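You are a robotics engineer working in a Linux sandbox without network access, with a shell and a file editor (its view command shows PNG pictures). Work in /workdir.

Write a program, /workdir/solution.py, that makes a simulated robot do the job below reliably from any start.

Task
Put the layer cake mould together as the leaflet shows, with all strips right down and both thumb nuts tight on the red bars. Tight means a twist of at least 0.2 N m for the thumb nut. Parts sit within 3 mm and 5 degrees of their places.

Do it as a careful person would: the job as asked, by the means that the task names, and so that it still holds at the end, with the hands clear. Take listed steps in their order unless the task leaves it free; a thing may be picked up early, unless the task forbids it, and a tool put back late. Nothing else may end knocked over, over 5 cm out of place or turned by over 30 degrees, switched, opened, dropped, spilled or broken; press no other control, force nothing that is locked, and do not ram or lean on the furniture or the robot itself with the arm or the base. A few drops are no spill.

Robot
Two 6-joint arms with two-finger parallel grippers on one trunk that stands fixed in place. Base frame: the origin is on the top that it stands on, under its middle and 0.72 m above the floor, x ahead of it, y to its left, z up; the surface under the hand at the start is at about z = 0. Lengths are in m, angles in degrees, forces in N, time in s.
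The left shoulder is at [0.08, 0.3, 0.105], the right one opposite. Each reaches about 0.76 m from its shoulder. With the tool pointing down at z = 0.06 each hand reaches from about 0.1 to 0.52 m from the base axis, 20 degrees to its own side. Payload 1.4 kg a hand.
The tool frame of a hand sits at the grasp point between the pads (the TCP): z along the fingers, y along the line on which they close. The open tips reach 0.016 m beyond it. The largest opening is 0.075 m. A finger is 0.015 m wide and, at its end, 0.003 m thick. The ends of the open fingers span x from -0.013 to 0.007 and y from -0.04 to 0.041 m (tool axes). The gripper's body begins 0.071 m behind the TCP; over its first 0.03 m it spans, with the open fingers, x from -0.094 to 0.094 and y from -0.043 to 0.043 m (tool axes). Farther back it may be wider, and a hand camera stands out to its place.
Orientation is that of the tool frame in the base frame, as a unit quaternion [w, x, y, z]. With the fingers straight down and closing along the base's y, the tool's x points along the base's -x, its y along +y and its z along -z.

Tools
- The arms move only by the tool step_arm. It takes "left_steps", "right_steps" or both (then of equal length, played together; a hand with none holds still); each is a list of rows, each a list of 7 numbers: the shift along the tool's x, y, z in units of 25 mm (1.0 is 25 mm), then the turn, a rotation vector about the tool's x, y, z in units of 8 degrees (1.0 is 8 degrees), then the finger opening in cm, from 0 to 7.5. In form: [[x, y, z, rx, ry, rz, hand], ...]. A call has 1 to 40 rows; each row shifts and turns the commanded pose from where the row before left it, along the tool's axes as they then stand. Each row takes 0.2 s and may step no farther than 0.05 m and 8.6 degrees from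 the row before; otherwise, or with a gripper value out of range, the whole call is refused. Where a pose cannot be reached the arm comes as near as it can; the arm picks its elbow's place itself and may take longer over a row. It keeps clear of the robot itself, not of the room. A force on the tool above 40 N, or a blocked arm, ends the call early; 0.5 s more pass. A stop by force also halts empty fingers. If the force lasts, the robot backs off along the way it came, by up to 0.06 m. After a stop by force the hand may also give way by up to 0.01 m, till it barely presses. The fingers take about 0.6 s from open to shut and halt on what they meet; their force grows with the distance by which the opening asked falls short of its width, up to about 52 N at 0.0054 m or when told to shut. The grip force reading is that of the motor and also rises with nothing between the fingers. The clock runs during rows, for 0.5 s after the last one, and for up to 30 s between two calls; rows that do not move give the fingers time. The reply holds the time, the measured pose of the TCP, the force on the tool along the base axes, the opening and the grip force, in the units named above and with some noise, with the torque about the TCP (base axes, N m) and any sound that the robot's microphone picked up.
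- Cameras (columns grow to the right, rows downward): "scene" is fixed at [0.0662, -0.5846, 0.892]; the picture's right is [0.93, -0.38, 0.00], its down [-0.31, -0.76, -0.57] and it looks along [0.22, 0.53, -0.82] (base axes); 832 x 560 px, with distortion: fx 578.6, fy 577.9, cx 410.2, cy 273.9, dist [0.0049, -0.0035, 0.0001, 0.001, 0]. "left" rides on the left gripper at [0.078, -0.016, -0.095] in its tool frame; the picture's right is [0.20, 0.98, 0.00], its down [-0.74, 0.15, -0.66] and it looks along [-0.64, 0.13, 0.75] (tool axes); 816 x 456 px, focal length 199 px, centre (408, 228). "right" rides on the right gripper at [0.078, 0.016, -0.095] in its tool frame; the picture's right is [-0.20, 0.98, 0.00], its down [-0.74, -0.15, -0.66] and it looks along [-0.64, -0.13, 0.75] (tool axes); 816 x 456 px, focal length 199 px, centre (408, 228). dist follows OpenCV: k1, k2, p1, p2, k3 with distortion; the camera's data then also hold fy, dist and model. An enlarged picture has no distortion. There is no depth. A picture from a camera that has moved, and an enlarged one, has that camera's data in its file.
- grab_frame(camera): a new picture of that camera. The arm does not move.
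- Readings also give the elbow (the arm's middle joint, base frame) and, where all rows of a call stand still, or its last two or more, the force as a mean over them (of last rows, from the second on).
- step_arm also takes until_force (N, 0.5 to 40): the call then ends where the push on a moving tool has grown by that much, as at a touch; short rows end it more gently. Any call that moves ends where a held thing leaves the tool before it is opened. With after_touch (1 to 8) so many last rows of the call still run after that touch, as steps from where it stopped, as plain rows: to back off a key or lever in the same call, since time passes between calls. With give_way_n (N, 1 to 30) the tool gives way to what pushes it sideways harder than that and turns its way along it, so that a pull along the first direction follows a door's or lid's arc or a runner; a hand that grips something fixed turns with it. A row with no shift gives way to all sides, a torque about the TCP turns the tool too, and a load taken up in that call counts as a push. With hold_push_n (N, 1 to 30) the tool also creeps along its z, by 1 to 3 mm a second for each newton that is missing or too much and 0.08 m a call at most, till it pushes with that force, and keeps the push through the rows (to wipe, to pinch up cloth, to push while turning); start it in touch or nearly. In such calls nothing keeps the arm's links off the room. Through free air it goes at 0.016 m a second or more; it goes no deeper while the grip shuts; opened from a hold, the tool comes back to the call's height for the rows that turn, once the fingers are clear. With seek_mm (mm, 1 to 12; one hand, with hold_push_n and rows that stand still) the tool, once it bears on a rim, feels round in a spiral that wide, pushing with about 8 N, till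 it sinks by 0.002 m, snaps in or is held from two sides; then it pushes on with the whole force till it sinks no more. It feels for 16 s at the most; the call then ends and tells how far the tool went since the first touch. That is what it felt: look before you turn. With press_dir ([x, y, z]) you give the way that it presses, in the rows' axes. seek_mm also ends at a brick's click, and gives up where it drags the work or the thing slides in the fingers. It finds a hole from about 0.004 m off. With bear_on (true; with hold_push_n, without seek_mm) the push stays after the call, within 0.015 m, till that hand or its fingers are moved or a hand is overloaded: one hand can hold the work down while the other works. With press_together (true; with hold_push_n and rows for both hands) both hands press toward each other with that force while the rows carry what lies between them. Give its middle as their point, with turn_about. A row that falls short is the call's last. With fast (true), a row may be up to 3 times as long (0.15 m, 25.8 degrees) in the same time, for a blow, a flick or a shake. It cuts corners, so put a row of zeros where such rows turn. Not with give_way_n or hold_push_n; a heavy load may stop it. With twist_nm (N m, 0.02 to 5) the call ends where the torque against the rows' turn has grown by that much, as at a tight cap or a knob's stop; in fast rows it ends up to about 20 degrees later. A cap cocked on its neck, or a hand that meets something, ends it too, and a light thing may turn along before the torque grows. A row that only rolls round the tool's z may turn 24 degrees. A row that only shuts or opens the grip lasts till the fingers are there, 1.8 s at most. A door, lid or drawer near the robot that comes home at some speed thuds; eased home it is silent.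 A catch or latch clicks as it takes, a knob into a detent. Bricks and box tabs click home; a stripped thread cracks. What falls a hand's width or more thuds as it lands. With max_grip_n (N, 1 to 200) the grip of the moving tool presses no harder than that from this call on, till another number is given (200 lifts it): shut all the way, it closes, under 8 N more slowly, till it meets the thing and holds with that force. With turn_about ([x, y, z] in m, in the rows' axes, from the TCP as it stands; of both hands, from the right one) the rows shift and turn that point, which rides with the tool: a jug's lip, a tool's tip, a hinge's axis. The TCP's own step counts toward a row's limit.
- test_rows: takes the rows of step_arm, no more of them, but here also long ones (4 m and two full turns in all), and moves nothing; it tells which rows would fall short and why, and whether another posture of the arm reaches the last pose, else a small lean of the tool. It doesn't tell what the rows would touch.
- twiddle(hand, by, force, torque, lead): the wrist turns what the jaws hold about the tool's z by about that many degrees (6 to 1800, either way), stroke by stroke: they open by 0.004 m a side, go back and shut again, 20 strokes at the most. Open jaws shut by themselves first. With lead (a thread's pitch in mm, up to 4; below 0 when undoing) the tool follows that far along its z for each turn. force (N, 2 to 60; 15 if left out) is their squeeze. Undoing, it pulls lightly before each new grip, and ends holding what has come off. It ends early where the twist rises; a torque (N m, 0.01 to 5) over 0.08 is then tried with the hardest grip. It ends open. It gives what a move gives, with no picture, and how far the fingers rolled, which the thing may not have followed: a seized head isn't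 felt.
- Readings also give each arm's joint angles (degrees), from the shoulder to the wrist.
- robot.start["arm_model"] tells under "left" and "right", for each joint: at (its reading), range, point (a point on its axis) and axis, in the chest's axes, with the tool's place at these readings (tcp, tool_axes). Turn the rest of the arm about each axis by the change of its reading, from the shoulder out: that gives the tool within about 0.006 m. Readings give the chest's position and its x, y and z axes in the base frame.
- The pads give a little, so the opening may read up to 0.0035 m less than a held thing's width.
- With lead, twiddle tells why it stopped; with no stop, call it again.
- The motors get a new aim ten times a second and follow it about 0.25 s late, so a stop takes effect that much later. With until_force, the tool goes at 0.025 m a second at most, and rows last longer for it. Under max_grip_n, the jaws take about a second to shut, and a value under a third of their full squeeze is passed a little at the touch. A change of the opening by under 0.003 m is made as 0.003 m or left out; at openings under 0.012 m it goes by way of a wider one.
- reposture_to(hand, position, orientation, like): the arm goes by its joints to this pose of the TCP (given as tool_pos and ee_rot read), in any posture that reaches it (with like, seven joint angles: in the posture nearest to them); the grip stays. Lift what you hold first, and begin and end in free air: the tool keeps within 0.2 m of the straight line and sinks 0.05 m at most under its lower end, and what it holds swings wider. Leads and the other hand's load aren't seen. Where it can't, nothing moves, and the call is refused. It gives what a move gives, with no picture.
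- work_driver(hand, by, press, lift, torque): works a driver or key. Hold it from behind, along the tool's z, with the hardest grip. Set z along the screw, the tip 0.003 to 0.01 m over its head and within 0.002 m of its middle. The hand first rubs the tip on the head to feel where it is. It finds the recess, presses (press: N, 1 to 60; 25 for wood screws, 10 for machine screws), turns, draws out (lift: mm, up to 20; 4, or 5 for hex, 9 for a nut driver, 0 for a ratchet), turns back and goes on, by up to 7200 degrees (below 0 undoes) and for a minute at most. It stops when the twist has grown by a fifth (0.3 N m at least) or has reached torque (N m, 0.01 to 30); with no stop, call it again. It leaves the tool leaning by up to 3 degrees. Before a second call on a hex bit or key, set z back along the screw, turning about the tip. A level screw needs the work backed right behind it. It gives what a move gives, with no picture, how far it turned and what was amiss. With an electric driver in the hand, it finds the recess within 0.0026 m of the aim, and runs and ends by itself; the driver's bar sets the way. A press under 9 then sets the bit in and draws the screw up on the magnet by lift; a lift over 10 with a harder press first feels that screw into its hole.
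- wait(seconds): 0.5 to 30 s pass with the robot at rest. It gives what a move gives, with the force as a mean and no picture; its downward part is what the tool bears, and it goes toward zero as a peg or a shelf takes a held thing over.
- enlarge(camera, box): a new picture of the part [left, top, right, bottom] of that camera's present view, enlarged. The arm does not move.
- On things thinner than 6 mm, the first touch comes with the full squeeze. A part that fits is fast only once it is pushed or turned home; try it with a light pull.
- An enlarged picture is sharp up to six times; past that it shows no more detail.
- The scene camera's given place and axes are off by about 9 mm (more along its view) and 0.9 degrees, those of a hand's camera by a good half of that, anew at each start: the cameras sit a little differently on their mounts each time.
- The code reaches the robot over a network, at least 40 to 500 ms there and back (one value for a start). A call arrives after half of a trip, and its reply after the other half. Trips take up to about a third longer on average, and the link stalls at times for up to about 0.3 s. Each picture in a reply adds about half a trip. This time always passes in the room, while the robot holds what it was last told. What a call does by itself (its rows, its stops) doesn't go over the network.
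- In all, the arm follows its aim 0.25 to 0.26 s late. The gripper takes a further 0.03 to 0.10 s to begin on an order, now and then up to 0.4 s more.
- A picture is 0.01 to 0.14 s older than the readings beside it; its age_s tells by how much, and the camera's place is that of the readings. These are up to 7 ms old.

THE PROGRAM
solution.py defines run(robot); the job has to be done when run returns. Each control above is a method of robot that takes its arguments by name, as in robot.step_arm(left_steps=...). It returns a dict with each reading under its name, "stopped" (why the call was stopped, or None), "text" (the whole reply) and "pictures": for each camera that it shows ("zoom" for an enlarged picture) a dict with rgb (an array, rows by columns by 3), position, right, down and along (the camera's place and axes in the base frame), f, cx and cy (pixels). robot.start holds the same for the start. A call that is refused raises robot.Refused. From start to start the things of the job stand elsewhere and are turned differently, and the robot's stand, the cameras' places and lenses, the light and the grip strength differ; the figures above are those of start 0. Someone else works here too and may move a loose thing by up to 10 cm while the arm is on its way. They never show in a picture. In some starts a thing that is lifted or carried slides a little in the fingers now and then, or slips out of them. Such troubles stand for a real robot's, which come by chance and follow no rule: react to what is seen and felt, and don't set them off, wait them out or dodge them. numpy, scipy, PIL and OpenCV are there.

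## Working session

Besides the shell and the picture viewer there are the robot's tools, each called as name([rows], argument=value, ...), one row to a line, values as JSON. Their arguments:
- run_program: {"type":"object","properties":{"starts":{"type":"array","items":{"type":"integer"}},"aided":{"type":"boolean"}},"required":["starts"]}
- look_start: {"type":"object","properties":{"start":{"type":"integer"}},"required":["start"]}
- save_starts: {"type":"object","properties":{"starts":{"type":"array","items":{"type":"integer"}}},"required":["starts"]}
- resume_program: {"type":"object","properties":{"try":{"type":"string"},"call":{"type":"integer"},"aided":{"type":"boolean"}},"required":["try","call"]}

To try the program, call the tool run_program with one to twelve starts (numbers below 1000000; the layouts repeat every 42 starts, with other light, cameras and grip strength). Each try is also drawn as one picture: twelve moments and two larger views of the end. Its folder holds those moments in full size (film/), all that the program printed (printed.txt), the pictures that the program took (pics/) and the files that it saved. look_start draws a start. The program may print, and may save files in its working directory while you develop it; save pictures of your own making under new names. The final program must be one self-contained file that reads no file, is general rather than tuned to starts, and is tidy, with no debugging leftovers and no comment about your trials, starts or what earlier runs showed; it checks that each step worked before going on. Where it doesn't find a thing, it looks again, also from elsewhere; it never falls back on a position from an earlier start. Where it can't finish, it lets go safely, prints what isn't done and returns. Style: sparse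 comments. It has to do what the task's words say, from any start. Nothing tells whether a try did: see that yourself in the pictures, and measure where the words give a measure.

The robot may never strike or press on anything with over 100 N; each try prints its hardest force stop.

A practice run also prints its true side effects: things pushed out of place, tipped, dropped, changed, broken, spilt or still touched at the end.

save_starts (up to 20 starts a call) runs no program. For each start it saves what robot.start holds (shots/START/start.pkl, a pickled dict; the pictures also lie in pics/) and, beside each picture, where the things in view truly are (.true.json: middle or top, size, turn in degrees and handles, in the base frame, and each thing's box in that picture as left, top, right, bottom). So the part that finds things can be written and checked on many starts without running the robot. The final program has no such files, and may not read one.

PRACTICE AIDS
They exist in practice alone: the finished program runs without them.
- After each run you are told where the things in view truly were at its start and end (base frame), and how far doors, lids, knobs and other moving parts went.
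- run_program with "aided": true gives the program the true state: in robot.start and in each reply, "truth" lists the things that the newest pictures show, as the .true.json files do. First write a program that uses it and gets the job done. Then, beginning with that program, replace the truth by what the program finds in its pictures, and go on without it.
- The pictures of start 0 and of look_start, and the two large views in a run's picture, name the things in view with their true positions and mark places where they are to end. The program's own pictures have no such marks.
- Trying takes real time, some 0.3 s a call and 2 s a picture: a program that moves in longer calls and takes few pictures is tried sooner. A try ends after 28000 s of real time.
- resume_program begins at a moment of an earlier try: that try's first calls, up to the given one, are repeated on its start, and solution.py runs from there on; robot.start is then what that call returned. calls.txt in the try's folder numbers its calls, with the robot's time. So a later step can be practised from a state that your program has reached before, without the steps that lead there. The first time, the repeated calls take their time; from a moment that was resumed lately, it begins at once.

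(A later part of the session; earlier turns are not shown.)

```bash
cd /workdir/dev; cat parts/d_vision.py parts/e_arm.py
```

```text
# Vision

def camera_pose(picture):
    axes = np.array([picture["right"], picture["down"], picture["along"]]).T
    return pose(1000 * np.array(picture["position"]), rotation(rotvec(axes)))


def log_colours(rgb):
    logs = np.log(cv2.GaussianBlur(rgb.astype(np.float32), (0, 0), 0.7) + 6)
    return logs[..., 0] - logs[..., 1], logs[..., 2] - logs[..., 1], logs.mean(2)


def table_tone(rgb):
    """The colour of the blue table top, by which a camera's cast is taken out."""
    red, blue, light = log_colours(rgb)
    tone, least = np.array([-0.25, 0.13, np.log(110)]), 0.1
    for _ in range(3):
        table = (blue - red > least) & (blue > -0.05) & (light > np.log(45))
        if table.mean() > 0.02:
            tone = np.array([np.median(channel[table]) for channel in (red, blue, light)])
            least = tone[1] - tone[0] - 0.1
    return tone


class Camera(Frame):
    def __init__(self, belief, name, picture, value, sigmas, parent=None):
        super().__init__(belief, value, sigmas, parent)
        self.name, self.nominal, self.tone = name, value, table_tone(picture["rgb"])
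        self.f, self.size = picture["f"], np.array(picture["rgb"].shape[1::-1])

    def box_around(self, points):
        """The part of the picture to enlarge so that it shows these points of the world."""
        local = mapped(inv(self.world()), points)
        pixels = np.clip(local[:, :2] / np.maximum(local[:, 2:], 1) * self.f + self.size / 2, 0, self.size)
        half = np.clip(0.55 * (np.ptp(pixels, axis=0) / self.size).max(), 1 / 8, 1 / 2.5) * self.size
        middle = np.clip((pixels.min(0) + pixels.max(0)) / 2, half, self.size - half)
        return np.rint([*(middle - half), *(middle + half)]).astype(int).tolist()


class View:
    """A picture without distortion, with a colour label for each pixel."""

    def __init__(self, camera, picture):
        self.camera, self.f = camera, float(picture["f"])
        self.centre = np.array([picture["cx"], picture["cy"]]) - 0.5
        rgb = np.ascontiguousarray(picture["rgb"])
        if "dist" in picture:
            lens, ideal = (np.c_[np.diag([self.f, fy, 0])[:, :2], [*self.centre, 1]]
                           for fy in (picture["fy"], self.f))
            rgb = cv2.undistort(rgb, lens, np.array(picture["dist"], float), None, ideal)
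        self.image = rgb.astype(np.float32)
        self.size = np.array(rgb.shape[1::-1])
        self.hidden = np.zeros(rgb.shape[:2], np.uint8)
        red, blue, light = (channel - tone for channel, tone in zip(log_colours(rgb), camera.tone))
        red, blue = red - 0.27, blue + 0.14
        rules = {RED: (red > 0.55) & (blue > -1.2 * red),
                 GREEN: (red < -0.22) & (blue < -0.25),
                 BRASS: (red > 0) & (blue < -1.3),
                 WOOD: (red > 0.05) & (blue < -0.4),
                 DARK: (light < -1.5) | ((light < -0.62) & (blue - red < 0.2)
                                         & (abs(red) < 0.25) & (blue > -0.4)),
                 TABLE: (blue - red > 0.17) & (blue > -0.08),
                 PALE: (abs(red) < 0.2) & (blue > -0.35) & (blue < 0.15)}
        self.label = np.select(list(rules.values()), list(rules), OTHER).astype(np.uint8)

    def pixels(self, points):
        return points[..., :2] / np.maximum(points[..., 2:], 1e-3) * self.f + self.centre

    def lookup(self, layer, pixels, outside):
        index = np.rint(np.clip(pixels, -1, self.size)).astype(int) + 1
        return np.pad(layer, 1, constant_values=outside)[index[..., 1], index[..., 0]]

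    def hide(self, points):
        """Masks the convex hull of these points of the world."""
        local = mapped(inv(self.camera.world()), points)
        if local[:, 2].min() > 5:
            hull = cv2.convexHull(np.rint(self.pixels(local)).astype(np.int32))
            for layer, mark in ((self.hidden, 1), (self.label, OTHER)):
                cv2.fillConvexPoly(layer, hull, mark)
                cv2.polylines(layer, [hull], True, mark, 1 + round(self.f / 70))

    def likeness(self, shape, poses):
        """How well the colours fit the shape at each of these poses; 2 is perfect."""
        local = inv(self.camera.world()) @ poses
        return sum(worth[self.lookup(self.label, self.pixels(mapped(local, points)), OTHER)].mean(-1)
                   for points, worth in shape.patches)

    def best_match(self, shape, start, cov, rng):
        """The likeliest twist of the pose start within cov, by the cross-entropy method."""
        mean, least, prior = np.zeros(6), 0.002 * cov, inv(cov + 1e-12 * np.eye(6))
        for _ in range(9):
            trials = rng.multivariate_normal(mean, cov, 500, method="eigh")
            scores = self.likeness(shape, start @ twist(trials))
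            scores -= 0.004 * (trials @ prior * trials).sum(1)
            best = trials[np.argsort(-scores)[:40]]
            cov = (best - mean).T @ (best - mean) / len(best) + least
            mean = best.mean(0)
        return mean

    def candidates(self, shape, rng):
        """The best poses for a shape anywhere on the table, with their likeness."""
        rows, columns = np.nonzero(np.isin(self.label, shape.colours))
        eye = self.camera.world()
        rays = np.c_[(np.c_[columns, rows] - self.centre) / self.f, 1 + 0 * rows] @ eye[:3, :3].T
        x, y, _ = (eye[:3, 3] + rays * (shape.height - eye[2, 3]) / np.minimum(rays[:, 2:], -1e-6)).T
        near = (x > 50) & (x < 750) & (abs(y) < 650)
        cells = np.unique(np.rint(np.c_[x, y][near] / 5), axis=0) * 5
        if not len(cells):
            return []
        x, y = cells[rng.integers(len(cells), size=min(6000, 30 * len(cells)))].T
        poses = upright(x, y, 0, rng.uniform(-np.pi, np.pi, len(x)))
        scores, found = self.likeness(shape, poses), []
        while len(found) < 5 and scores.max() > 0.3:
            start = poses[scores.argmax()]
            scores[norm(poses[:, :3, 3] - start[:3, 3], axis=1) < 30] = 0
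            cov = np.diag(spread(15, 15, 0, 0, 0, 15) ** 2)
            best = start @ twist(self.best_match(shape, start, cov, rng))
            found.append((self.likeness(shape, best), best))
        return sorted(found, key=lambda pair: -pair[0])


def occluded(eye, points, solids):
    hidden = np.zeros(len(points), bool)
    for shape, place in solids:
        local = mapped(inv(place), np.vstack([eye, points]))
        rays = (local[1:] - local[0])[:, None] + 1e-9
        faces = (shape.boxes + [[0.05], [-0.05]] - local[0]).swapaxes(0, 1)[:, None] / rays
        enter, leave = faces.min(0).max(2), faces.max(0).min(2)
        hidden |= ((enter < leave) & (enter < 1) & (leave > 0)).any(1)
    return hidden


class Outline:
    """The edge points of a body that a view should show, and the edges found near them."""

    def __init__(self, view, body, solids):
        self.view, self.body = view, body
        T = body.seen_from(view.camera)
        points, tangents = body.shape.edges_from(inv(T)[:3, 3])
        local = mapped(T, points)
        pixels = view.pixels(local)
        shown = (view.lookup(view.hidden, pixels, 1) == 0) & (local[:, 2] > 20)
        shown &= ((pixels > 3) & (pixels < view.size - 4)).all(1)
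        shown &= norm(np.cross(local, tangents @ T[:3, :3].T), axis=1) > 0.12 * norm(local, axis=1)
        shown[shown] = ~occluded(view.camera.world()[:3, 3], mapped(body.world(), points[shown]), solids)
        self.points, self.tangents = points[shown], tangents[shown]
        self.jacobian = body.jacobian_from(view.camera)

    def search(self, reach):
        view, T = self.view, self.body.seen_from(self.view.camera)
        self.pixels = view.pixels(mapped(T, self.points))
        along = view.pixels(mapped(T, self.points + 0.1 * self.tangents)) - self.pixels
        along = (along / norm(along, axis=1, keepdims=True))[:, None]
        self.normals = along[..., ::-1] * (-1, 1)
        steps = np.arange(-np.ceil(reach) - 2, np.ceil(reach) + 2.1, 0.5)
        line = self.pixels[:, None] + steps[:, None] * self.normals
        profile = sum(cv2.remap(view.image, (line + side * along).astype(np.float32), None,
                                cv2.INTER_LINEAR, borderMode=cv2.BORDER_REPLICATE)
                      for side in (-1.2, 0, 1.2)) / 3
        slope = norm(profile[:, 3:] - profile[:, :-3], axis=2)
        light = norm(profile[:, 4:-1] + profile[:, 1:-4], axis=2) / 2
        before, peak, after = slope[:, :-2], slope[:, 1:-1], slope[:, 2:]
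        bend = np.minimum(before - 2 * peak + after, -1e-6)
        self.offsets = steps[2:-3] + 0.25 + 0.25 * np.clip((before - after) / bend, -1, 1)
        self.strength = (peak > before) * (peak >= after) * np.clip((peak - 5) / (0.3 * light + 15), 0, 1)
        spots = self.pixels[:, None] + self.offsets[..., None] * self.normals
        sides = view.lookup(view.label, np.array([spots - 2 * self.normals, spots + 2 * self.normals]), OTHER)
        self.strength *= np.where(np.isin(sides, self.body.shape.colours).any(0), 1, 0.15)
        self.strength *= view.lookup(view.hidden, spots, 1) == 0

    def pull(self, sigma):
        """Information matrix and gradient for the body's pose; also weighs each point."""
        T = self.body.seen_from(self.view.camera)
        local, normals = mapped(T, self.points), self.normals[:, 0]
        gaps = self.offsets - ((self.view.pixels(local) - self.pixels) * normals).sum(1)[:, None]
        shares = self.strength * np.exp(-0.5 * (gaps / sigma) ** 2)
        total = shares.sum(1) + 1e-9
        self.weights = total / (total + 0.12)
        slopes = np.c_[normals, -(normals * local[:, :2]).sum(1) / local[:, 2]]
        slopes = slopes * self.view.f / local[:, 2:] @ T[:3, :3]
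        J = np.c_[slopes, np.cross(self.points, slopes)]
        weighted = J.T * self.weights / (3 * sigma ** 2)
        information, gradient = weighted @ J, weighted @ ((shares * gaps).sum(1) / total)
        damping = np.eye(6) + information * spread(0.12, 0.12, 0.12, 0.05, 0.05, 0.03) ** 2
        return solve(damping, information), solve(damping, gradient)


class Fit:
    """How well edges were met, and how unlikely the change was that it took (chi squared)."""

    def __init__(self, outlines, surprise):
        self.outlines, self.surprise = outlines, surprise

    def support(self, body, parts=()):
        """The share of the edges that were met, lengthwise or crosswise, whichever is less."""
        views = {}
        for outline in self.outlines:
            if outline.body in (body, *parts):
                runs = outline.tangents @ outline.body.seen_from(body)[:3, :3].T
                views.setdefault(outline.view, []).append(np.c_[outline.weights, abs(runs[:, :2]) < 0.8])
        shares = [min(rows[across > 0, 0].mean() for across in rows.T[1:] if across.sum() >= 7)
                  for rows in map(np.vstack, views.values())]
        return np.mean(shares or 0.0)


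def fit_edges(views, bodies, solids, blur):
    """Updates the belief so that the bodies' edges meet the views'; blur is the doubt in pixels."""
    belief, finest = bodies[0].belief, 0.7
    prior, errors = belief.save(), np.zeros(len(belief.cov))
    sigmas = np.geomspace(blur, finest, max(2, int(np.log(blur / finest) / 0.4) + 2))
    for level, sigma in enumerate(sigmas):
        if level in (0, len(sigmas) - 2):
            places = [(body.shape, body.world()) for body in solids]
            outlines = [Outline(view, body, places) for view in views for body in bodies]
            outlines = [outline for outline in outlines if len(outline.points) >= 15]
        for outline in outlines:
            outline.search(2.5 * sigma)
        for _ in range(4):
            information, gradient = np.zeros_like(belief.cov), np.zeros_like(errors)
            for outline in outlines:
                own_information, own_gradient = outline.pull(sigma)
                information += outline.jacobian.T @ own_information @ outline.jacobian
                gradient += outline.jacobian.T @ own_gradient
            cov = solve(np.eye(len(errors)) + prior[0] @ information, prior[0])
            errors += 1.3 * (cov @ (gradient + information @ errors) - errors)
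            belief.restore(prior)
            belief.shift(errors)
    belief.cov = (cov + cov.T) / 2
    return Fit(outlines, errors @ gradient)


# Arms

JOINTS = [0, 1, 3, 4, 5, 6]
FRICTION = np.array([0.25, 0.65, 0.6, 0.35, 0.4, 0.33]) * DEG   # lag at which a joint moves
PLAY = spread(0.4, 0.4, 0.25, 0.06, 0.06, 0.08)                 # what the arm's model leaves over
PARKED = np.array([-30, -25, 113, 75, 90, 0]) * DEG
ROW = np.array([25, 25, 25, 8 * DEG, 8 * DEG, 8 * DEG])
# Spheres (x, y, z, radius) that fill the gripper's body and camera, in the tool frame.
GRIPPER = np.array([(-44, 0, -120, 48), (-70, 22, -95, 24), (-70, -22, -95, 24), (-20, 28, -93, 24),
                    (-20, -28, -93, 24), (30, 0, -125, 25), (82, 0, -110, 30)], float)


class Linkage(Frame):
    """An arm's joints; its value holds their offsets and their droop under gravity."""

    def __init__(self, belief, start, side):
        model = start["arm_model"][side]
        points = 1000 * np.array(model["point"])[JOINTS]
        self.stand = pose(1000 * np.array(start["chest position"]) + points[0])
        sigmas = np.array([3, 2, 2, 3, 1.5, 3.5, 0, 0.5, 0.6, 1.5, 0.5, 0]) * DEG
        super().__init__(belief, np.zeros(12), sigmas, Frame(belief, self.stand, spread(4, 4, 3, 0.9, 0.9, 0)))
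        self.points, self.axes = points - points[0], np.array(model["axis"])[JOINTS]
        self.axes /= norm(self.axes, axis=1, keepdims=True)
        self.screws = np.zeros((6, 4, 4))
        self.screws[:, :3, :3] = np.cross(np.eye(3), self.axes[:, None])
        self.screws[:, :3, 3] = np.cross(self.points, self.axes)
        self.zero = np.array(model["at"])[JOINTS] * DEG
        self.q = self.zero.copy()
        self.tip = pose(1000 * np.array(model["tcp"]) - points[0],
                        rotation(rotvec(np.array(model["tool_axes"]).T)))
        self.low, self.high = (np.array(model["range"])[JOINTS] + (5, -5)).T * DEG
        self.low[2] = 38 * DEG   # near a straight elbow the readings mislead

    def chain(self, q, base):
        """The tool's pose, the joints' axes and the joints' points."""
        angles = (q - self.zero)[..., None, None]
        links = np.eye(4) + np.sin(angles) * self.screws + (1 - np.cos(angles)) * (self.screws @ self.screws)
        for i in range(6):
            base = links[..., i, :, :] = base @ links[..., i, :, :]
        axes = (links[..., :3, :3] @ self.axes[..., None])[..., 0]
        return base @ self.tip, axes, mapped(links, self.points[:, None])[..., 0, :]

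    def as_read(self, q):
        return self.chain(q, self.stand)

    def levers(self, q):
        tool, axes, points = self.as_read(q)
        return np.cross(axes, points - mapped(tool, GRIPPER[:1, :3]))[..., 2] / 250

    def as_built(self, q):
        return self.chain(q + self.value[:6] + self.value[6:] * self.levers(q), self.parent.world())

    def world(self):
        key = (self.q.tobytes(), self.value.tobytes(), self.parent.value.tobytes())
        if getattr(self, "memo", [None])[0] != key:
            self.memo = key, self.as_built(self.q)[0]
        return self.memo[1]

    def freedoms(self):
        _, axes, points = self.as_built(self.q)
        J = np.c_[np.cross(points, axes), axes].T
        return np.c_[J, J * self.levers(self.q)]

    def nudge(self, errors):
        self.value = self.value + errors

    def inverse(self, goals, q, chain, lever=150.0, slack=0.0):
        """Joint angles nearest to the goals, and the miss; lever weighs turns against shifts."""
        q = np.array(np.broadcast_to(q, goals.shape[:-2] + (6,)))
        low, high = self.low - slack, self.high + slack
        for _ in range(25):
            tool, axes, points = chain(q)
            miss = np.concatenate([goals[..., :3, 3] - tool[..., :3, 3],
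                                   lever * rotvec(goals[..., :3, :3] @ inv(tool[..., :3, :3]))], -1)
            J = np.concatenate([np.cross(axes, tool[..., None, :3, 3] - points), lever * axes], -1)
            step = (J @ miss[..., None])[..., 0]
            for _ in range(2):
                J = J * ~((q <= low) & (step < 0) | (q >= high) & (step > 0))[..., None]
                step = solve(J @ J.swapaxes(-1, -2) + 4 * np.eye(6), J @ miss[..., None])[..., 0]
            if abs(step).max() < 1e-5:
                break
            q = np.clip(q + step / np.maximum(1, abs(step).max(-1, keepdims=True) / 0.4), low, high)
        return q, norm(miss, axis=-1)

    def guess(self, goals):
        """A posture from which the inverse finds the goals with the elbow up."""
        reach = goals[..., :3, 3] - self.stand[:3, 3]
        q = np.zeros(goals.shape[:-2] + (6,)) + np.array([0, 25, 75, 75, 90, 0]) * DEG
        q[..., 0] = np.arctan2(reach[..., 1], reach[..., 0]) * np.sign(self.axes[0, 2])
        tool, axes, _ = self.as_read(q)
        now, then = tool[..., :3, 1], goals[..., :3, 1]
        q[..., 5] = np.arctan2((np.cross(now, then) * axes[..., 5, :]).sum(-1), (now * then).sum(-1))
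        return np.clip(q, self.low, self.high)


class Hand:
    """Moves one arm. The command runs ahead of the joints by their sag and their friction."""

    def __init__(self, robot, belief, side):
        self.robot, self.side = robot, side
        self.arm = Linkage(belief, robot.start, side)
        self.tool = Frame(belief, np.eye(4), PLAY, self.arm)
        picture = robot.start["pictures"][side]
        mount = inv(self.arm.stand @ self.arm.tip) @ camera_pose(picture)
        self.camera = Camera(belief, side, picture, mount, spread(4, 3.5, 5, 0.3, 0.3, 0.3), self.tool)
        self.fingers = [Body(belief, finger_shape(sign), pose((0, 37.5 * sign, 0)), parent=self.tool)
                        for sign in (-1, 1)]
        self.held, self.opening, self.calibrated = None, 75.0, False
        self.command, self.sag = self.arm.q.copy(), np.zeros(6)
        self.read(robot.start)

    def read(self, reply):
        self.gap = 1000 * reply[self.side + "_finger_gap"]
        self.force = np.array(reply[self.side + "_ft_force"])
        # The tool's place is read more finely than the angles.
        q = np.array(reply[self.side + "_joint angles"])[JOINTS] * DEG
        tool, axes, points = self.arm.as_read(q)
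        J = np.cross(axes, tool[:3, 3] - points)
        miss = 1000 * np.array(reply[self.side + "_tool_pos"]) - tool[:3, 3]
        self.arrive(q + J @ solve(J.T @ J + 2e4 * np.eye(3), miss))

    def arrive(self, q):
        way = abs(q - self.arm.q).max()
        keep = np.exp(-np.sqrt(way / (5 * DEG)))
        self.tool.reset(twist(keep * untwist(self.tool.value)), PLAY, keep)
        self.arm.loosen(np.repeat([0.02 * DEG * np.sqrt(way), 0], 6))
        self.arm.q = q

    def poses(self, q):
        return self.arm.as_built(q)[0] @ self.tool.value

    def angles(self, goals, q=None, **options):
        q = self.arm.guess(goals) if q is None else q
        return self.arm.inverse(goals @ inv(self.tool.value), q, self.arm.as_built, **options)

    def finger_points(self, opening):
        return [(points + (0, opening / 2, 0)) * (1, side, 1) for points in (FINGER, HEEL) for side in (-1, 1)]

    def spheres(self, q):
        """Centres and radii of spheres that fill the arm and the gripper's body."""
        tool, axes, points = self.arm.as_built(q)
        shares = np.linspace(0, 1, 6)[:, None]
        links = [points[..., [i], :] * (1 - shares) + points[..., [i + 1], :] * shares for i in (1, 2)]
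        wrist = points[..., [4], :] + axes[..., [4], :] * [[-30], [0], [30]]
        centres = np.concatenate([*links, wrist, points[..., 5:, :], mapped(tool, GRIPPER[:, :3])], -2)
        return centres, np.r_[np.full(16, 42), GRIPPER[:, 3]]

    def call(self, control, **arguments):
        reply = getattr(self.robot, control)(**arguments)
        self.read(reply)
        if reply["stopped"]:
            self.command = self.arm.q + self.sag
        return reply["stopped"]

    def send(self, commands, opening=None, **options):
        """Plays commanded joint angles, one to a row; returns why it stopped, if it did."""
        self.opening = self.opening if opening is None else opening
        for first in range(0, len(commands), 40):
            batch = np.array([self.command, *commands[first:first + 40]])
            poses = self.arm.as_read(batch)[0]
            rows = np.insert(untwist(inv(poses[:-1]) @ poses[1:]) / ROW, 6, self.opening / 10, axis=1)
            self.command = batch[-1]
            stopped = self.call("step_arm", **{self.side + "_steps": rows.tolist()}, **options)
            if stopped:
                return stopped
        return None

    def paced(self, commands, pace, turn=7.5):
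        """The way through these commands, cut into rows of at most pace mm and turn degrees."""
        way = np.array([self.command, *commands])
        way = np.concatenate([np.linspace(a, b, 8) for a, b in zip(way, way[1:])])
        poses = self.arm.as_read(way)[0]
        steps = untwist(inv(poses[:-1]) @ poses[1:])
        rows = np.maximum(norm(steps[:, :3], axis=1) / pace, norm(steps[:, 3:], axis=1) / (turn * DEG))
        rows = np.r_[0, np.cumsum(rows + 1e-9)]
        marks = np.linspace(0, rows[-1], int(rows[-1]) + 2)[1:]
        return np.array([np.interp(marks, rows, joint) for joint in way.T]).T

    def leading(self, path):
        """The commands under which the joints keep to the path despite their friction."""
        q, lead, commands = self.arm.q, self.command - self.sag - self.arm.q, []
        lead = np.clip(lead, -FRICTION, FRICTION)
        for target in path:
            lead = np.clip(lead + FRICTION * (target - q) / (0.1 * DEG), -FRICTION, FRICTION)
            commands.append(target + self.sag + lead)
            q = target
        return commands

    def follow(self, path, pace=25.0, turn=7.5, free=True, **options):
        """Moves along joint angles; unless free, the hand may meet something on the way."""
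        commands = self.paced(self.leading(path), pace, turn)
        stopped = self.send([*commands, commands[-1]], fast=turn > 8, **options)
        if free and (stopped or abs(path[-1] - self.arm.q).max() > 2.5 * DEG):
            raise Trouble(stopped or f"the {self.side} arm was held up")
        if free:
            self.sag += 0.3 * np.clip(path[-1] - self.arm.q, -0.6 * DEG, 0.6 * DEG)
        return stopped

    def miss(self, q):
        """How the tool, or what it holds, lies off where these joint angles would put it."""
        point = self.held.value if self.held else np.eye(4)
        return untwist(inv(self.poses(q) @ point) @ self.tool.world() @ point)

    def straight(self, goal):
        """Joint angles along a straight line from here to the goal."""
        here = self.tool.world()
        way = untwist(inv(here) @ goal)
        shares = np.linspace(0, 1, 2 + int(norm(way[:3]) / 8 + norm(way[3:]) / (5 * DEG)))[1:, None]
        path, miss = self.angles(here @ twist(shares * way), self.arm.q, slack=2 * DEG)
        if miss.max() > 2:
            raise Trouble(f"the {self.side} arm can't reach")
        return path

    def rise(self, height):
        self.follow(self.straight(raised(self.tool.world(), height)[0]), 6)

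    def reach(self, goal):
        """Goes straight to the goal, making up for a joint that sticks; tells if it got there."""
        path = self.straight(goal)
        stopped = self.follow(path, 5, free=False)
        if not stopped and 4 < norm(self.miss(path[-1])[:3]) < 10:
            stopped = self.send([self.command + 0.7 * (path[-1] - self.arm.q)] * 2)
        return not stopped and norm(self.miss(path[-1])[:3]) < 6

    def swing(self, q):
        """Goes through free air by the joints. This also tells the robot's own command anew."""
        command = self.leading([q])[0] - self.sag
        goal = self.arm.as_read(command)[0]
        try:
            stopped = self.call("reposture_to", hand=self.side, position=(goal[:3, 3] / 1000).tolist(),
                                orientation=Rotation.from_matrix(goal[:3, :3]).as_quat(scalar_first=True).tolist(),
                                like=np.insert(command / DEG, 2, 0).tolist())
        except self.robot.Refused:
            self.follow([q])
            return
        if stopped:
            raise Trouble(f"the {self.side} arm was stopped: {stopped}")
        self.command, self.sag = command, np.zeros(6)

    def settle(self, goal, tolerance):
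        """Centres the tool on the goal by fading shakes that free the joints of their friction."""
        q = self.straight(goal)[-1]
        shakes = np.outer(np.arange(7, -1, -1) / 4 * (-1) ** np.arange(8), FRICTION * (1, 1, -1, 1, 1, 1))
        for _ in range(2):
            miss = self.miss(q)
            if norm(miss[:3] * (1, 1, 0.6)) + 60 * abs(miss[5]) < tolerance:
                break
            if self.send([*self.paced([q + self.sag], 10), *(q + self.sag + shakes)]):
                raise Trouble(f"the {self.side} arm was held up")
            self.sag += 0.5 * np.clip(q - self.arm.q, -0.6 * DEG, 0.6 * DEG)

    def holds(self, width):
        return abs(self.gap - width + 1.5) < 2.6

    def relax(self):
        self.send([*self.paced([self.arm.q + self.sag], 25), self.arm.q + self.sag])

    def grip(self, opening):
        self.send([self.command] * 2, opening)
```

```bash
cd /workdir/dev; cat parts/f_bench.py parts/g_plan.py
```

```text
# Seeing

ON_TABLE = spread(15, 15, 0.2, 0.1, 0.1, 12)
IN_SLOT = spread(0.7, 0.3, 0.15, 1, 0.1, 0.15)
SETTLING = spread(1, 1, 1, 1.5, 0.7, 0.5)   # of a part that is let go


class Place(NamedTuple):
    """Where a part can rest: on a base, or with none on the table."""
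    base: Body
    value: np.ndarray

    def world(self):
        return self.base.world() @ self.value if self.base else self.value


def rest(part, place):
    """How far above its place a part comes to rest: a nut slides only to the start of the thread."""
    return 7 if part.shape is NUT and place.base else 0


class Bench:
    """The robot and the things, as far as they are known."""

    def __init__(self, robot):
        self.robot, self.belief, self.rng = robot, Belief(), np.random.default_rng(0)
        self.hands = [Hand(robot, self.belief, side) for side in ("left", "right")]
        picture = robot.start["pictures"]["scene"]
        self.scene = Camera(self.belief, "scene", picture, camera_pose(picture), spread(8, 8, 12, 0.7, 0.7, 0.7))
        self.loose = [Body(self.belief, shape)
                      for shape in (PLATE, LONG_RACK, CROSS_RACK, BAR, BAR, NUT, NUT, LEAFLET)]
        self.plate, long_rack, cross_rack = self.loose[:3]
        self.bars, self.nuts, self.leaflet = self.loose[3:5], self.loose[5:7], self.loose[7]
        self.leaflet_likeness = 1.2
        self.longs, self.crosses = (
            [Body(self.belief, shape, upright(0, y, SLOT_FLOOR), IN_SLOT, rack) for y in slots]
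            for shape, slots, rack in ((LONG, LONG_SLOTS, long_rack), (CROSS, CROSS_SLOTS, cross_rack)))
        self.slots = {parts[0].shape: [Place(part.parent, part.value) for part in parts]
                      for parts in (self.longs, self.crosses)}
        self.places = {shape: [Place(self.plate, value) for value in values] for shape, values in (
            (LONG, upright(0, GROOVES, GROOVE_FLOOR)), (CROSS, upright(NOTCHES, 0, DECK, np.pi / 2)),
            (BAR, upright(STUDS, 0, 47, np.pi / 2)), (NUT, upright(STUDS, 0, 63)))}
        self.active = self.watcher = self.overview = None
        self.setbacks = []   # tool poses at which a step went wrong

    def other(self, hand):
        return self.hands[hand is self.hands[0]]

    def bodies(self):
        return [body for body in self.loose + self.longs + self.crosses if body.known()]

    def view(self, camera, box=None, picture=None):
        if picture is None and box is None:
            picture = self.robot.grab_frame(camera=camera.name)["pictures"][camera.name]
        elif picture is None:
            picture = self.robot.enlarge(camera=camera.name, box=box)["pictures"]["zoom"]
        view = View(camera, picture)
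        ball = np.vstack([circle(1, 0, 8), circle(0.7, 0.7, 6), circle(0.7, -0.7, 6)])
        for hand in self.hands:
            if camera is hand.camera:
                view.hide(mapped(hand.tool.world(), grid((-80, 5), (-62, 62), (-72, -100))))
            else:
                for centre, radius in zip(*hand.spheres(hand.arm.q)):
                    view.hide(centre + 0.9 * radius * ball)
        return view

    def hide_fingers(self, view):
        for hand in self.hands:
            for points in hand.finger_points(hand.gap):
                view.hide(mapped(hand.tool.world(), points))
        return view

    def blur(self, view, body):
        """By how many pixels the body may lie off its believed place in the view."""
        trials = self.rng.multivariate_normal(np.zeros(6), body.doubt_from(view.camera), 60, method="eigh")
        local = mapped(body.seen_from(view.camera) @ twist(trials), body.shape.boxes.mean(1))
        pixels = np.clip(view.pixels(local), -view.size, 2 * view.size)
        return norm(pixels.std(0), axis=1).max()

    def align(self, view, body):
        cov = 2 * body.doubt_from(view.camera)
        errors = view.best_match(body.shape, body.world(), cov, self.rng)
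        self.belief.measure(body.jacobian_from(view.camera), errors, spread(2, 2, 2, 1, 1, 1))

    def parts_on(self, body):
        return [part for part in self.bodies() if part.parent is body]

    def occupant(self, shape, place):
        return next((part for part in self.parts_on(place.base) if part.shape is shape
                     and norm(part.value[:2, 3] - place.value[:2, 3]) < 12), None)

    def vacancies(self, part):
        return [place for place in self.places[part.shape] + self.slots.get(part.shape, [])
                if place.base.known() and self.occupant(part.shape, place) in (None, part)]

    def confirm(self, view, body):
        """Fits the body with what sits on it. Gives the fit if the view bears it out."""
        saved, parts, blur = self.belief.save(), self.parts_on(body), self.blur(view, body)
        if body.parent is None and blur > 5:
            self.align(view, body)
        fit = fit_edges([view], [body, *parts], self.bodies(), np.clip(1.5 * self.blur(view, body), 2.5, 4))
        if fit.support(body, parts) > np.interp(blur, (2, 10), (0.4, 0.5)) + max(0, fit.surprise - 40) / 500:
            return fit
        self.belief.restore(saved)
        return None

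    def track(self, views, part, usual, rare, enough=0.64):
        """Fits a part that has shifted by the usual sigmas or, from several guesses, by the rare."""
        part.loosen(usual)
        saved = self.belief.save()
        fit = fit_edges(views, [part], self.bodies(), 3)
        if fit.support(part) > enough and fit.surprise < 8:
            return True
        best = fit.support(part) + 0.04, self.belief.save()
        self.belief.restore(saved)
        part.loosen(rare)
        saved = self.belief.save()
        for guess in self.rng.normal(size=(25, 6)) * rare * np.linspace(0, 1.5, 25)[:, None] ** 0.5:
            self.belief.restore(saved)
            part.nudge(guess)
            support = fit_edges(views, [part], self.bodies(), 4).support(part)
            if support > best[0]:
                best = support, self.belief.save()
        self.belief.restore(best[1] if best[0] > 0.5 else saved)
        return best[0] > 0.5

    def search(self, view, body):
        """Looks for a body all over the view."""
        twins = [other.world()[:3, 3] for other in self.bodies() if other.shape is body.shape and other is not body]
        saved = self.belief.save()
        for likeness, place in view.candidates(body.shape, self.rng):
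            if likeness > 1.2 and all(norm(place[:2, 3] - twin[:2]) > 22 for twin in twins):
                if place[:3, 0] @ body.last[:3, 0] < 0:
                    place = place @ upright(yaw=np.pi)
                body.reset(place, ON_TABLE)
                # Where it lies depends on where the camera really is.
                errors = body.doubt_from(view.camera).diagonal()[:2]
                body.loosen(np.r_[np.sqrt(errors), 0, 0, 0, 0])
                self.belief.measure(body.jacobian_from(view.camera)[:2], np.zeros(2), (10, 10))
                if self.confirm(view, body) and view.likeness(body.shape, body.world()) > 1:
                    return True
                self.belief.restore(saved)
        return False

    def search_places(self, view, part):
        """Looks for a part that has got lost in each free slot and place that would take it."""
        for place in self.vacancies(part):
            saved = self.belief.save()
            part.parent = place.base
            part.reset(place.value @ upright(z=rest(part, place)), SETTLING * (4, 1, 1, 1, 1, 1))
            if fit_edges([view], [part], self.bodies(), 3).support(part) > 0.62:
                return
            self.belief.restore(saved)
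            part.parent = None

    def find_leaflet(self, view):
        """The leaflet is only kept clear of, so the view in which it fits best is enough."""
        for likeness, place in view.candidates(LEAFLET, self.rng):
            facing = place[:2, 0] @ place[:2, 3]
            if facing > 350 and likeness > self.leaflet_likeness:
                self.leaflet.value, self.leaflet_likeness = place, likeness

    def shown(self, view, body):
        """The share of the body that the view should show."""
        local = mapped(body.seen_from(view.camera), body.shape.patches[0][0])
        return (view.lookup(view.hidden, view.pixels(local), 1) == 0).mean()

    def scan(self, view):
        """Checks the things that are known and looks for the others."""
        for part in self.longs + self.crosses + self.bars + self.nuts:
            if part.value is None and part.handled:
                self.search_places(view, part)
        things = [body for body in self.loose if body.parent is None and body is not self.leaflet]
        for body in things:
            if body.known() and self.shown(view, body) > 0.5 and not self.confirm(view, body):
                if view.likeness(body.shape, body.world()) < 0:
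                    body.forget()
        for body in things:
            if not body.known():
                self.search(view, body)
        self.find_leaflet(view)

    def fit_fingers(self, hand):
        """Finds how the camera sits on the hand from where it sees the open fingers."""
        view, saved, results = self.view(hand.camera), self.belief.save(), []
        for shift in ((0, 0, 0), (0, 7, 0), (0, -7, 0), (5, 0, 5), (-5, 0, -5)):
            hand.camera.value = pose(shift) @ hand.camera.value
            outlines = fit_edges([view], hand.fingers, [], 8).outlines
            results.append((sum(outline.weights.mean() for outline in outlines) / 2, self.belief.save()))
            self.belief.restore(saved)
        support, saved = max(results, key=lambda result: result[0])
        if support > 0.55:
            self.belief.restore(saved)
            fit_edges([self.view(hand.camera, [306, 150, 510, 264])], hand.fingers, [], 3)
            hand.camera.loosen(spread(0.2, 0.2, 0.2, 0.05, 0.05, 0.05))
        return support > 0.55


# Planning

EASE = np.array([0, 0, 12, 5, 0, 0]) * DEG   # further margin to the limits in free air
PINCH = np.array([-0.5, 0, 13])              # where the pads meet, in the tool frame
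LOOKOUTS = grid(range(-60, 91, 15), (-25, -5, 15, 30), range(52, 113, 15), (78, 55), 90, range(-105, 106, 30)) * DEG
LOOKOUTS = LOOKOUTS[abs(LOOKOUTS[:, 1:4].sum(1) - 155 * DEG) < 26 * DEG]


def grip_pose(z, offset, lean):
    """The tool's pose in a part's frame that pinches it at height z."""
    downward = np.diag([1.0, -1, -1]) @ rotation(np.multiply.outer(lean, (0, DEG, 0)))
    return upright(-offset, 0, z) @ pose(axes=downward) @ pose(-PINCH)


class Kind:
    """How one kind of part is gripped, how far it is lifted out and from where it is lowered."""

    def __init__(self, width, opening, z, offsets, rise, hover, play, turns=2):
        self.width, self.opening, self.z = width, opening, z
        self.rise, self.hover, self.play = rise, hover, play
        offset, lean = grid(offsets, range(-35, 36, 5)).T
        self.grips, self.costs = grip_pose(z, offset, lean), (lean / 20) ** 2 + (offset / 40) ** 2 + 0.2 * (offset < 0)
        self.turns = upright(yaw=np.arange(turns) * 2 * np.pi / turns)


KINDS = {LONG: Kind(5, 20, 31, (16, -16, 28, -28), 15, 10, IN_SLOT),
         CROSS: Kind(5, 20, 29, (0, 45, -45), 15, 44, IN_SLOT),
         BAR: Kind(22, 38, 7, (10, 0, -10), 10, 27, spread(0.4, 0.4, 0.15, 0.3, 0.1, 1.5)),
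         NUT: Kind(30, 44, 7, (0,), 10, 17, spread(0.2, 0.2, 0.5, 0.3, 0.3, 90), 24)}


class Move(NamedTuple):
    cost: float
    hand: Hand = None
    grip: np.ndarray = None
    place: Place = None


def cheapest(moves):
    return min(moves, key=lambda move: move.cost, default=Move(np.inf))


class Planner(Bench):
    def load_points(self, hand, opening):
        """Points on the fingers and on what they hold, in the tool frame."""
        points = [*hand.finger_points(opening)]
        points += [finger.shape.points[::2] + (0, side * opening / 2, 0)
                   for finger, side in zip(hand.fingers, (-1, 1))]
        if hand.held:
            points.append(mapped(hand.held.value, hand.held.shape.points[::4]))
        return np.vstack(points)

    def room(self, hand, q, opening, ignore=(), floor=0.0, beside=None):
        """How far the arm keeps off everything else, with the other arm as it is or at beside."""
        centres, radii = hand.spheres(q)
        points = mapped(hand.poses(q), self.load_points(hand, opening))
        centres = np.concatenate([centres[..., 3:, :], points], -2)
        radii = np.r_[radii[3:], np.zeros(points.shape[-2])]
        room = np.minimum(centres[..., 2] - floor, norm(centres[..., :2], axis=-1) - 40)
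        if not self.leaflet.known():
            room = np.minimum(room, 520 - centres[..., 0])
        other = self.other(hand)
        for centre, radius in zip(*other.spheres(other.arm.q if beside is None else beside)):
            room = np.minimum(room, norm(centres - centre, axis=-1) - radius - 12)
        for body in self.bodies():
            if body not in ignore and body is not hand.held:
                local, boxes = mapped(inv(body.world()), centres), body.shape.boxes
                if body.shape not in (PLATE, LEAFLET):
                    boxes = [(boxes[:, 0].min(0), boxes[:, 1].max(0))]
                for low, high in boxes:
                    room = np.minimum(room, norm(local - np.clip(local, low, high), axis=-1))
        return (room - radii).min(-1)

    def strain(self, hand, q):
        """A cost that grows as joints near their limits."""
        margins = np.minimum(q - hand.arm.low, hand.arm.high - q) / (np.array([20, 20, 35, 10, 20, 20]) * DEG)
        return (np.maximum(0, 1 - margins) ** 2).sum(-1)

    def rate(self, hand, goals, rise, opening, ignore):
        """The cost of working at these tool poses with a straight way up of rise."""
        q, miss = hand.angles(raised(goals, (0, rise, rise + 30)))
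        costs = np.full(goals.shape[:-2], np.inf)
        fine = (miss[:2] < 0.3).all(0)
        if fine.any():
            q = q[:, fine]
            room = self.room(hand, q[0], opening, ignore, beside=PARKED)
            wide = self.room(hand, q[0], opening, set(self.bodies()) - {self.leaflet}, -99, beside=PARKED)
            tight = np.where((room < 1.5) | (wide < 8), np.inf, 1 / np.maximum(room, 1) + 15 / np.maximum(wide, 1))
            costs[fine] = self.strain(hand, q[:2]).max(0) + miss[2, fine] / 20 + tight
        shoulder = norm(mapped(goals, GRIPPER[:, :3])[..., :2] - hand.arm.stand[:2, 3], axis=-1) - GRIPPER[:, 3]
        costs += np.maximum(0, 75 - shoulder.min(-1)) / 2.5
        for setback in self.setbacks:
            costs += 3 * np.exp(-norm(untwist(inv(setback) @ goals) / spread(*[30] * 6), axis=-1) ** 2)
        return costs

    def transfer(self, part, source, place):
        """The easiest move of a part to a place, from the pose source or, with None, as it is held."""
        kind, moves = KINDS[part.shape], []
        ignore = [part, self.plate] if part.shape in (BAR, NUT) else [part]
        for hand in self.hands:
            if source is not None:
                grips = kind.grips
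                picking = kind.costs + self.rate(hand, source @ kind.turns[:, None] @ grips,
                                                 kind.rise, kind.opening, ignore)
            elif hand.held is part:
                grips, picking = inv(part.value)[None], np.zeros((1, 1))
            else:
                continue
            held, hand.held = hand.held, None
            placing = self.rate(hand, place.world() @ kind.turns[:, None] @ grips,
                                kind.hover if place.base else kind.rise, kind.opening, ignore)
            hand.held = held
            costs = picking.min(0) + placing.min(0)
            best = costs.argmin()
            before, after = kind.turns[[picking[:, best].argmin(), placing[:, best].argmin()]]
            moves.append(Move(costs[best], hand, before @ grips[best],
                              Place(place.base, place.value @ after @ inv(before))))
        return cheapest(moves)

    def stands(self, part):
        """Free places where a part can be set down to be gripped anew."""
        places = [] if part.shape is NUT else self.vacancies(part)
        return places if part.shape in self.slots else places + self.clearings(part)

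    def clearings(self, part):
        """Places on the bare table with room for the part and the fingers."""
        x, y, yaw = grid(range(160, 460, 30), range(-420, 421, 30), (0, 45, 90, 135)[:1 + 3 * (part.shape is BAR)]).T
        spots, view = upright(x, y, 0, yaw * DEG), self.overview
        ground = grid(*np.linspace(-1, 1, 15) * (part.shape.boxes.max((0, 1))[:2, None] + 25), 0)
        labels = view.lookup(view.label, view.pixels(mapped(inv(view.camera.world()) @ spots, ground)), OTHER)
        free = (labels == TABLE).mean(1) > 0.97
        for body in set(self.bodies()) - {part}:
            local = mapped(inv(body.world()) @ spots, ground)[..., :2]
            low, high = body.shape.boxes.min((0, 1))[:2], body.shape.boxes.max((0, 1))[:2]
            free &= ~((local > low - 5) & (local < high + 5)).all(2).any(1)
        chosen = []
        for spot in sorted(spots[free], key=lambda spot: norm(spot[:2, 3] - (280, 0))):
            if all(norm(spot[:2, 3] - other[:2, 3]) > 80 or spot[0, 0] != other[0, 0] for other in chosen):
                chosen.append(spot)
        return [Place(None, spot) for spot in chosen[:16]]

    def plan(self, part, place):
        """The next move that gets a part to its place, by way of a stand where need be."""
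        source = None if any(hand.held is part for hand in self.hands) else part.world()
        moves = [self.transfer(part, source, place)]
        if source is None and mapped(inv(part.value), PINCH[None])[0, 2] > part.shape.height - 6:
            moves[0] = moves[0]._replace(cost=moves[0].cost + 8)   # held by its very edge
        if moves[0].cost > 7:
            for stand in self.stands(part):
                move = self.transfer(part, source, stand)
                if move.cost < np.inf:
                    moves.append(move._replace(cost=move.cost + 3 + self.transfer(part, stand.world(), place).cost))
        if cheapest(moves).cost == np.inf:
            raise Trouble(f"no hand can bring the {part.shape.name} to its place")
        return cheapest(moves)

    def stroke(self, nut, place):
        """The hand and its grips on a nut, turning clockwise, that make the longest stroke."""
        best = (0, None, None)
        for hand in self.hands:
            for lean in range(-30, 31, 5):
                grips = upright(yaw=np.arange(720, 0, -10) * DEG) @ grip_pose(8 + abs(lean) / 15, 0, lean)
                q, miss = hand.angles(raised(place.world() @ grips, (0, 8)), slack=-EASE / 3)
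                fine = (miss < 0.3).all(0)
                fine[fine] = self.room(hand, q[0, fine], KINDS[NUT].opening, self.nuts + self.bars + [self.plate],
                                       beside=PARKED) > 8
                length = 0
                for last, good in enumerate(fine):
                    length = (length + 1) * good
                    worth = length - abs(lean) / 5 + 2 * (hand is self.active)
                    if length > 3 and worth > best[0]:
                        best = worth, hand, grips[last + 1 - length:last + 1]
        if not best[0]:
            raise Trouble("no hand can turn the thumb nut")
        return best[1:]

    def column(self, hand, q, height):
        """Joint angles that take the tool straight up to this height, leaning it off the limits."""
        start = hand.poses(q)
        rise = max(0.0, height - start[2, 3])
        heights = np.linspace(0, rise, 2 + int(rise / 10))
        return hand.angles(raised(start, heights), q, lever=60.0,
                           slack=-np.outer(np.minimum(heights / 40, 1), EASE))[0]

    def route(self, hand, goal):
        """The postures that lead straight up from here, and those across to above the goal."""
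        floor = STUD_TOP + 18 + 2 * np.sqrt(hand.tool.doubt_from(None)[2, 2])
        for least, height in grid((10, 4), range(110, 260, 15)):
            up, end = self.column(hand, hand.arm.q, height), self.column(hand, goal, height)[-1]
            for retreat in (0, 12, 24, 36):
                middle = (up[-1] + end) / 2 + np.array([0, -1, 1, 0, 0, 0]) * retreat * DEG
                across = np.vstack([np.linspace(up[-1], middle, 12), np.linspace(middle, end, 12)])
                if self.room(hand, across, hand.opening, floor=floor - least).min() > least:
                    return up, [middle, end][not retreat:]
        raise Trouble(f"the {hand.side} arm has no free way")

    def sight(self, hand, points, beside):
        """For each lookout, the share of the points that the camera sees, and where the camera is."""
        cameras = hand.poses(LOOKOUTS) @ hand.camera.value
        local = mapped(inv(cameras), points)
        u, v = np.moveaxis(local[..., :2] / np.maximum(local[..., 2:], 1), -1, 0)
        seen = (abs(u) < 1.8) & (abs(v) < 1) & ((v < -0.25) | (abs(u) > v + 0.8))
        eyes = cameras[:, None, :3, 3]
        rays = points - eyes
        for centre, radius in zip(*self.other(hand).spheres(beside)):
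            shares = np.clip(((centre - eyes) * rays).sum(-1) / (rays * rays).sum(-1), 0, 1)
            seen &= norm(eyes + shares[..., None] * rays - centre, axis=-1) > radius
        return seen.mean(1), eyes[:, 0]

    def lookout(self, hand, worth, beside):
        """The lookout of the greatest worth that has room and can be got to."""
        q = LOOKOUTS[np.argsort(-worth)[:400]]
        for posture in (beside, self.other(hand).arm.q):
            q = q[self.room(hand, q, hand.opening, floor=STUD_TOP, beside=posture) > 40]
        for posture in q[:6]:
            with suppress(Trouble):
                self.route(hand, posture)
                return posture
        raise Trouble(f"the {hand.side} arm has no room to look from")
```

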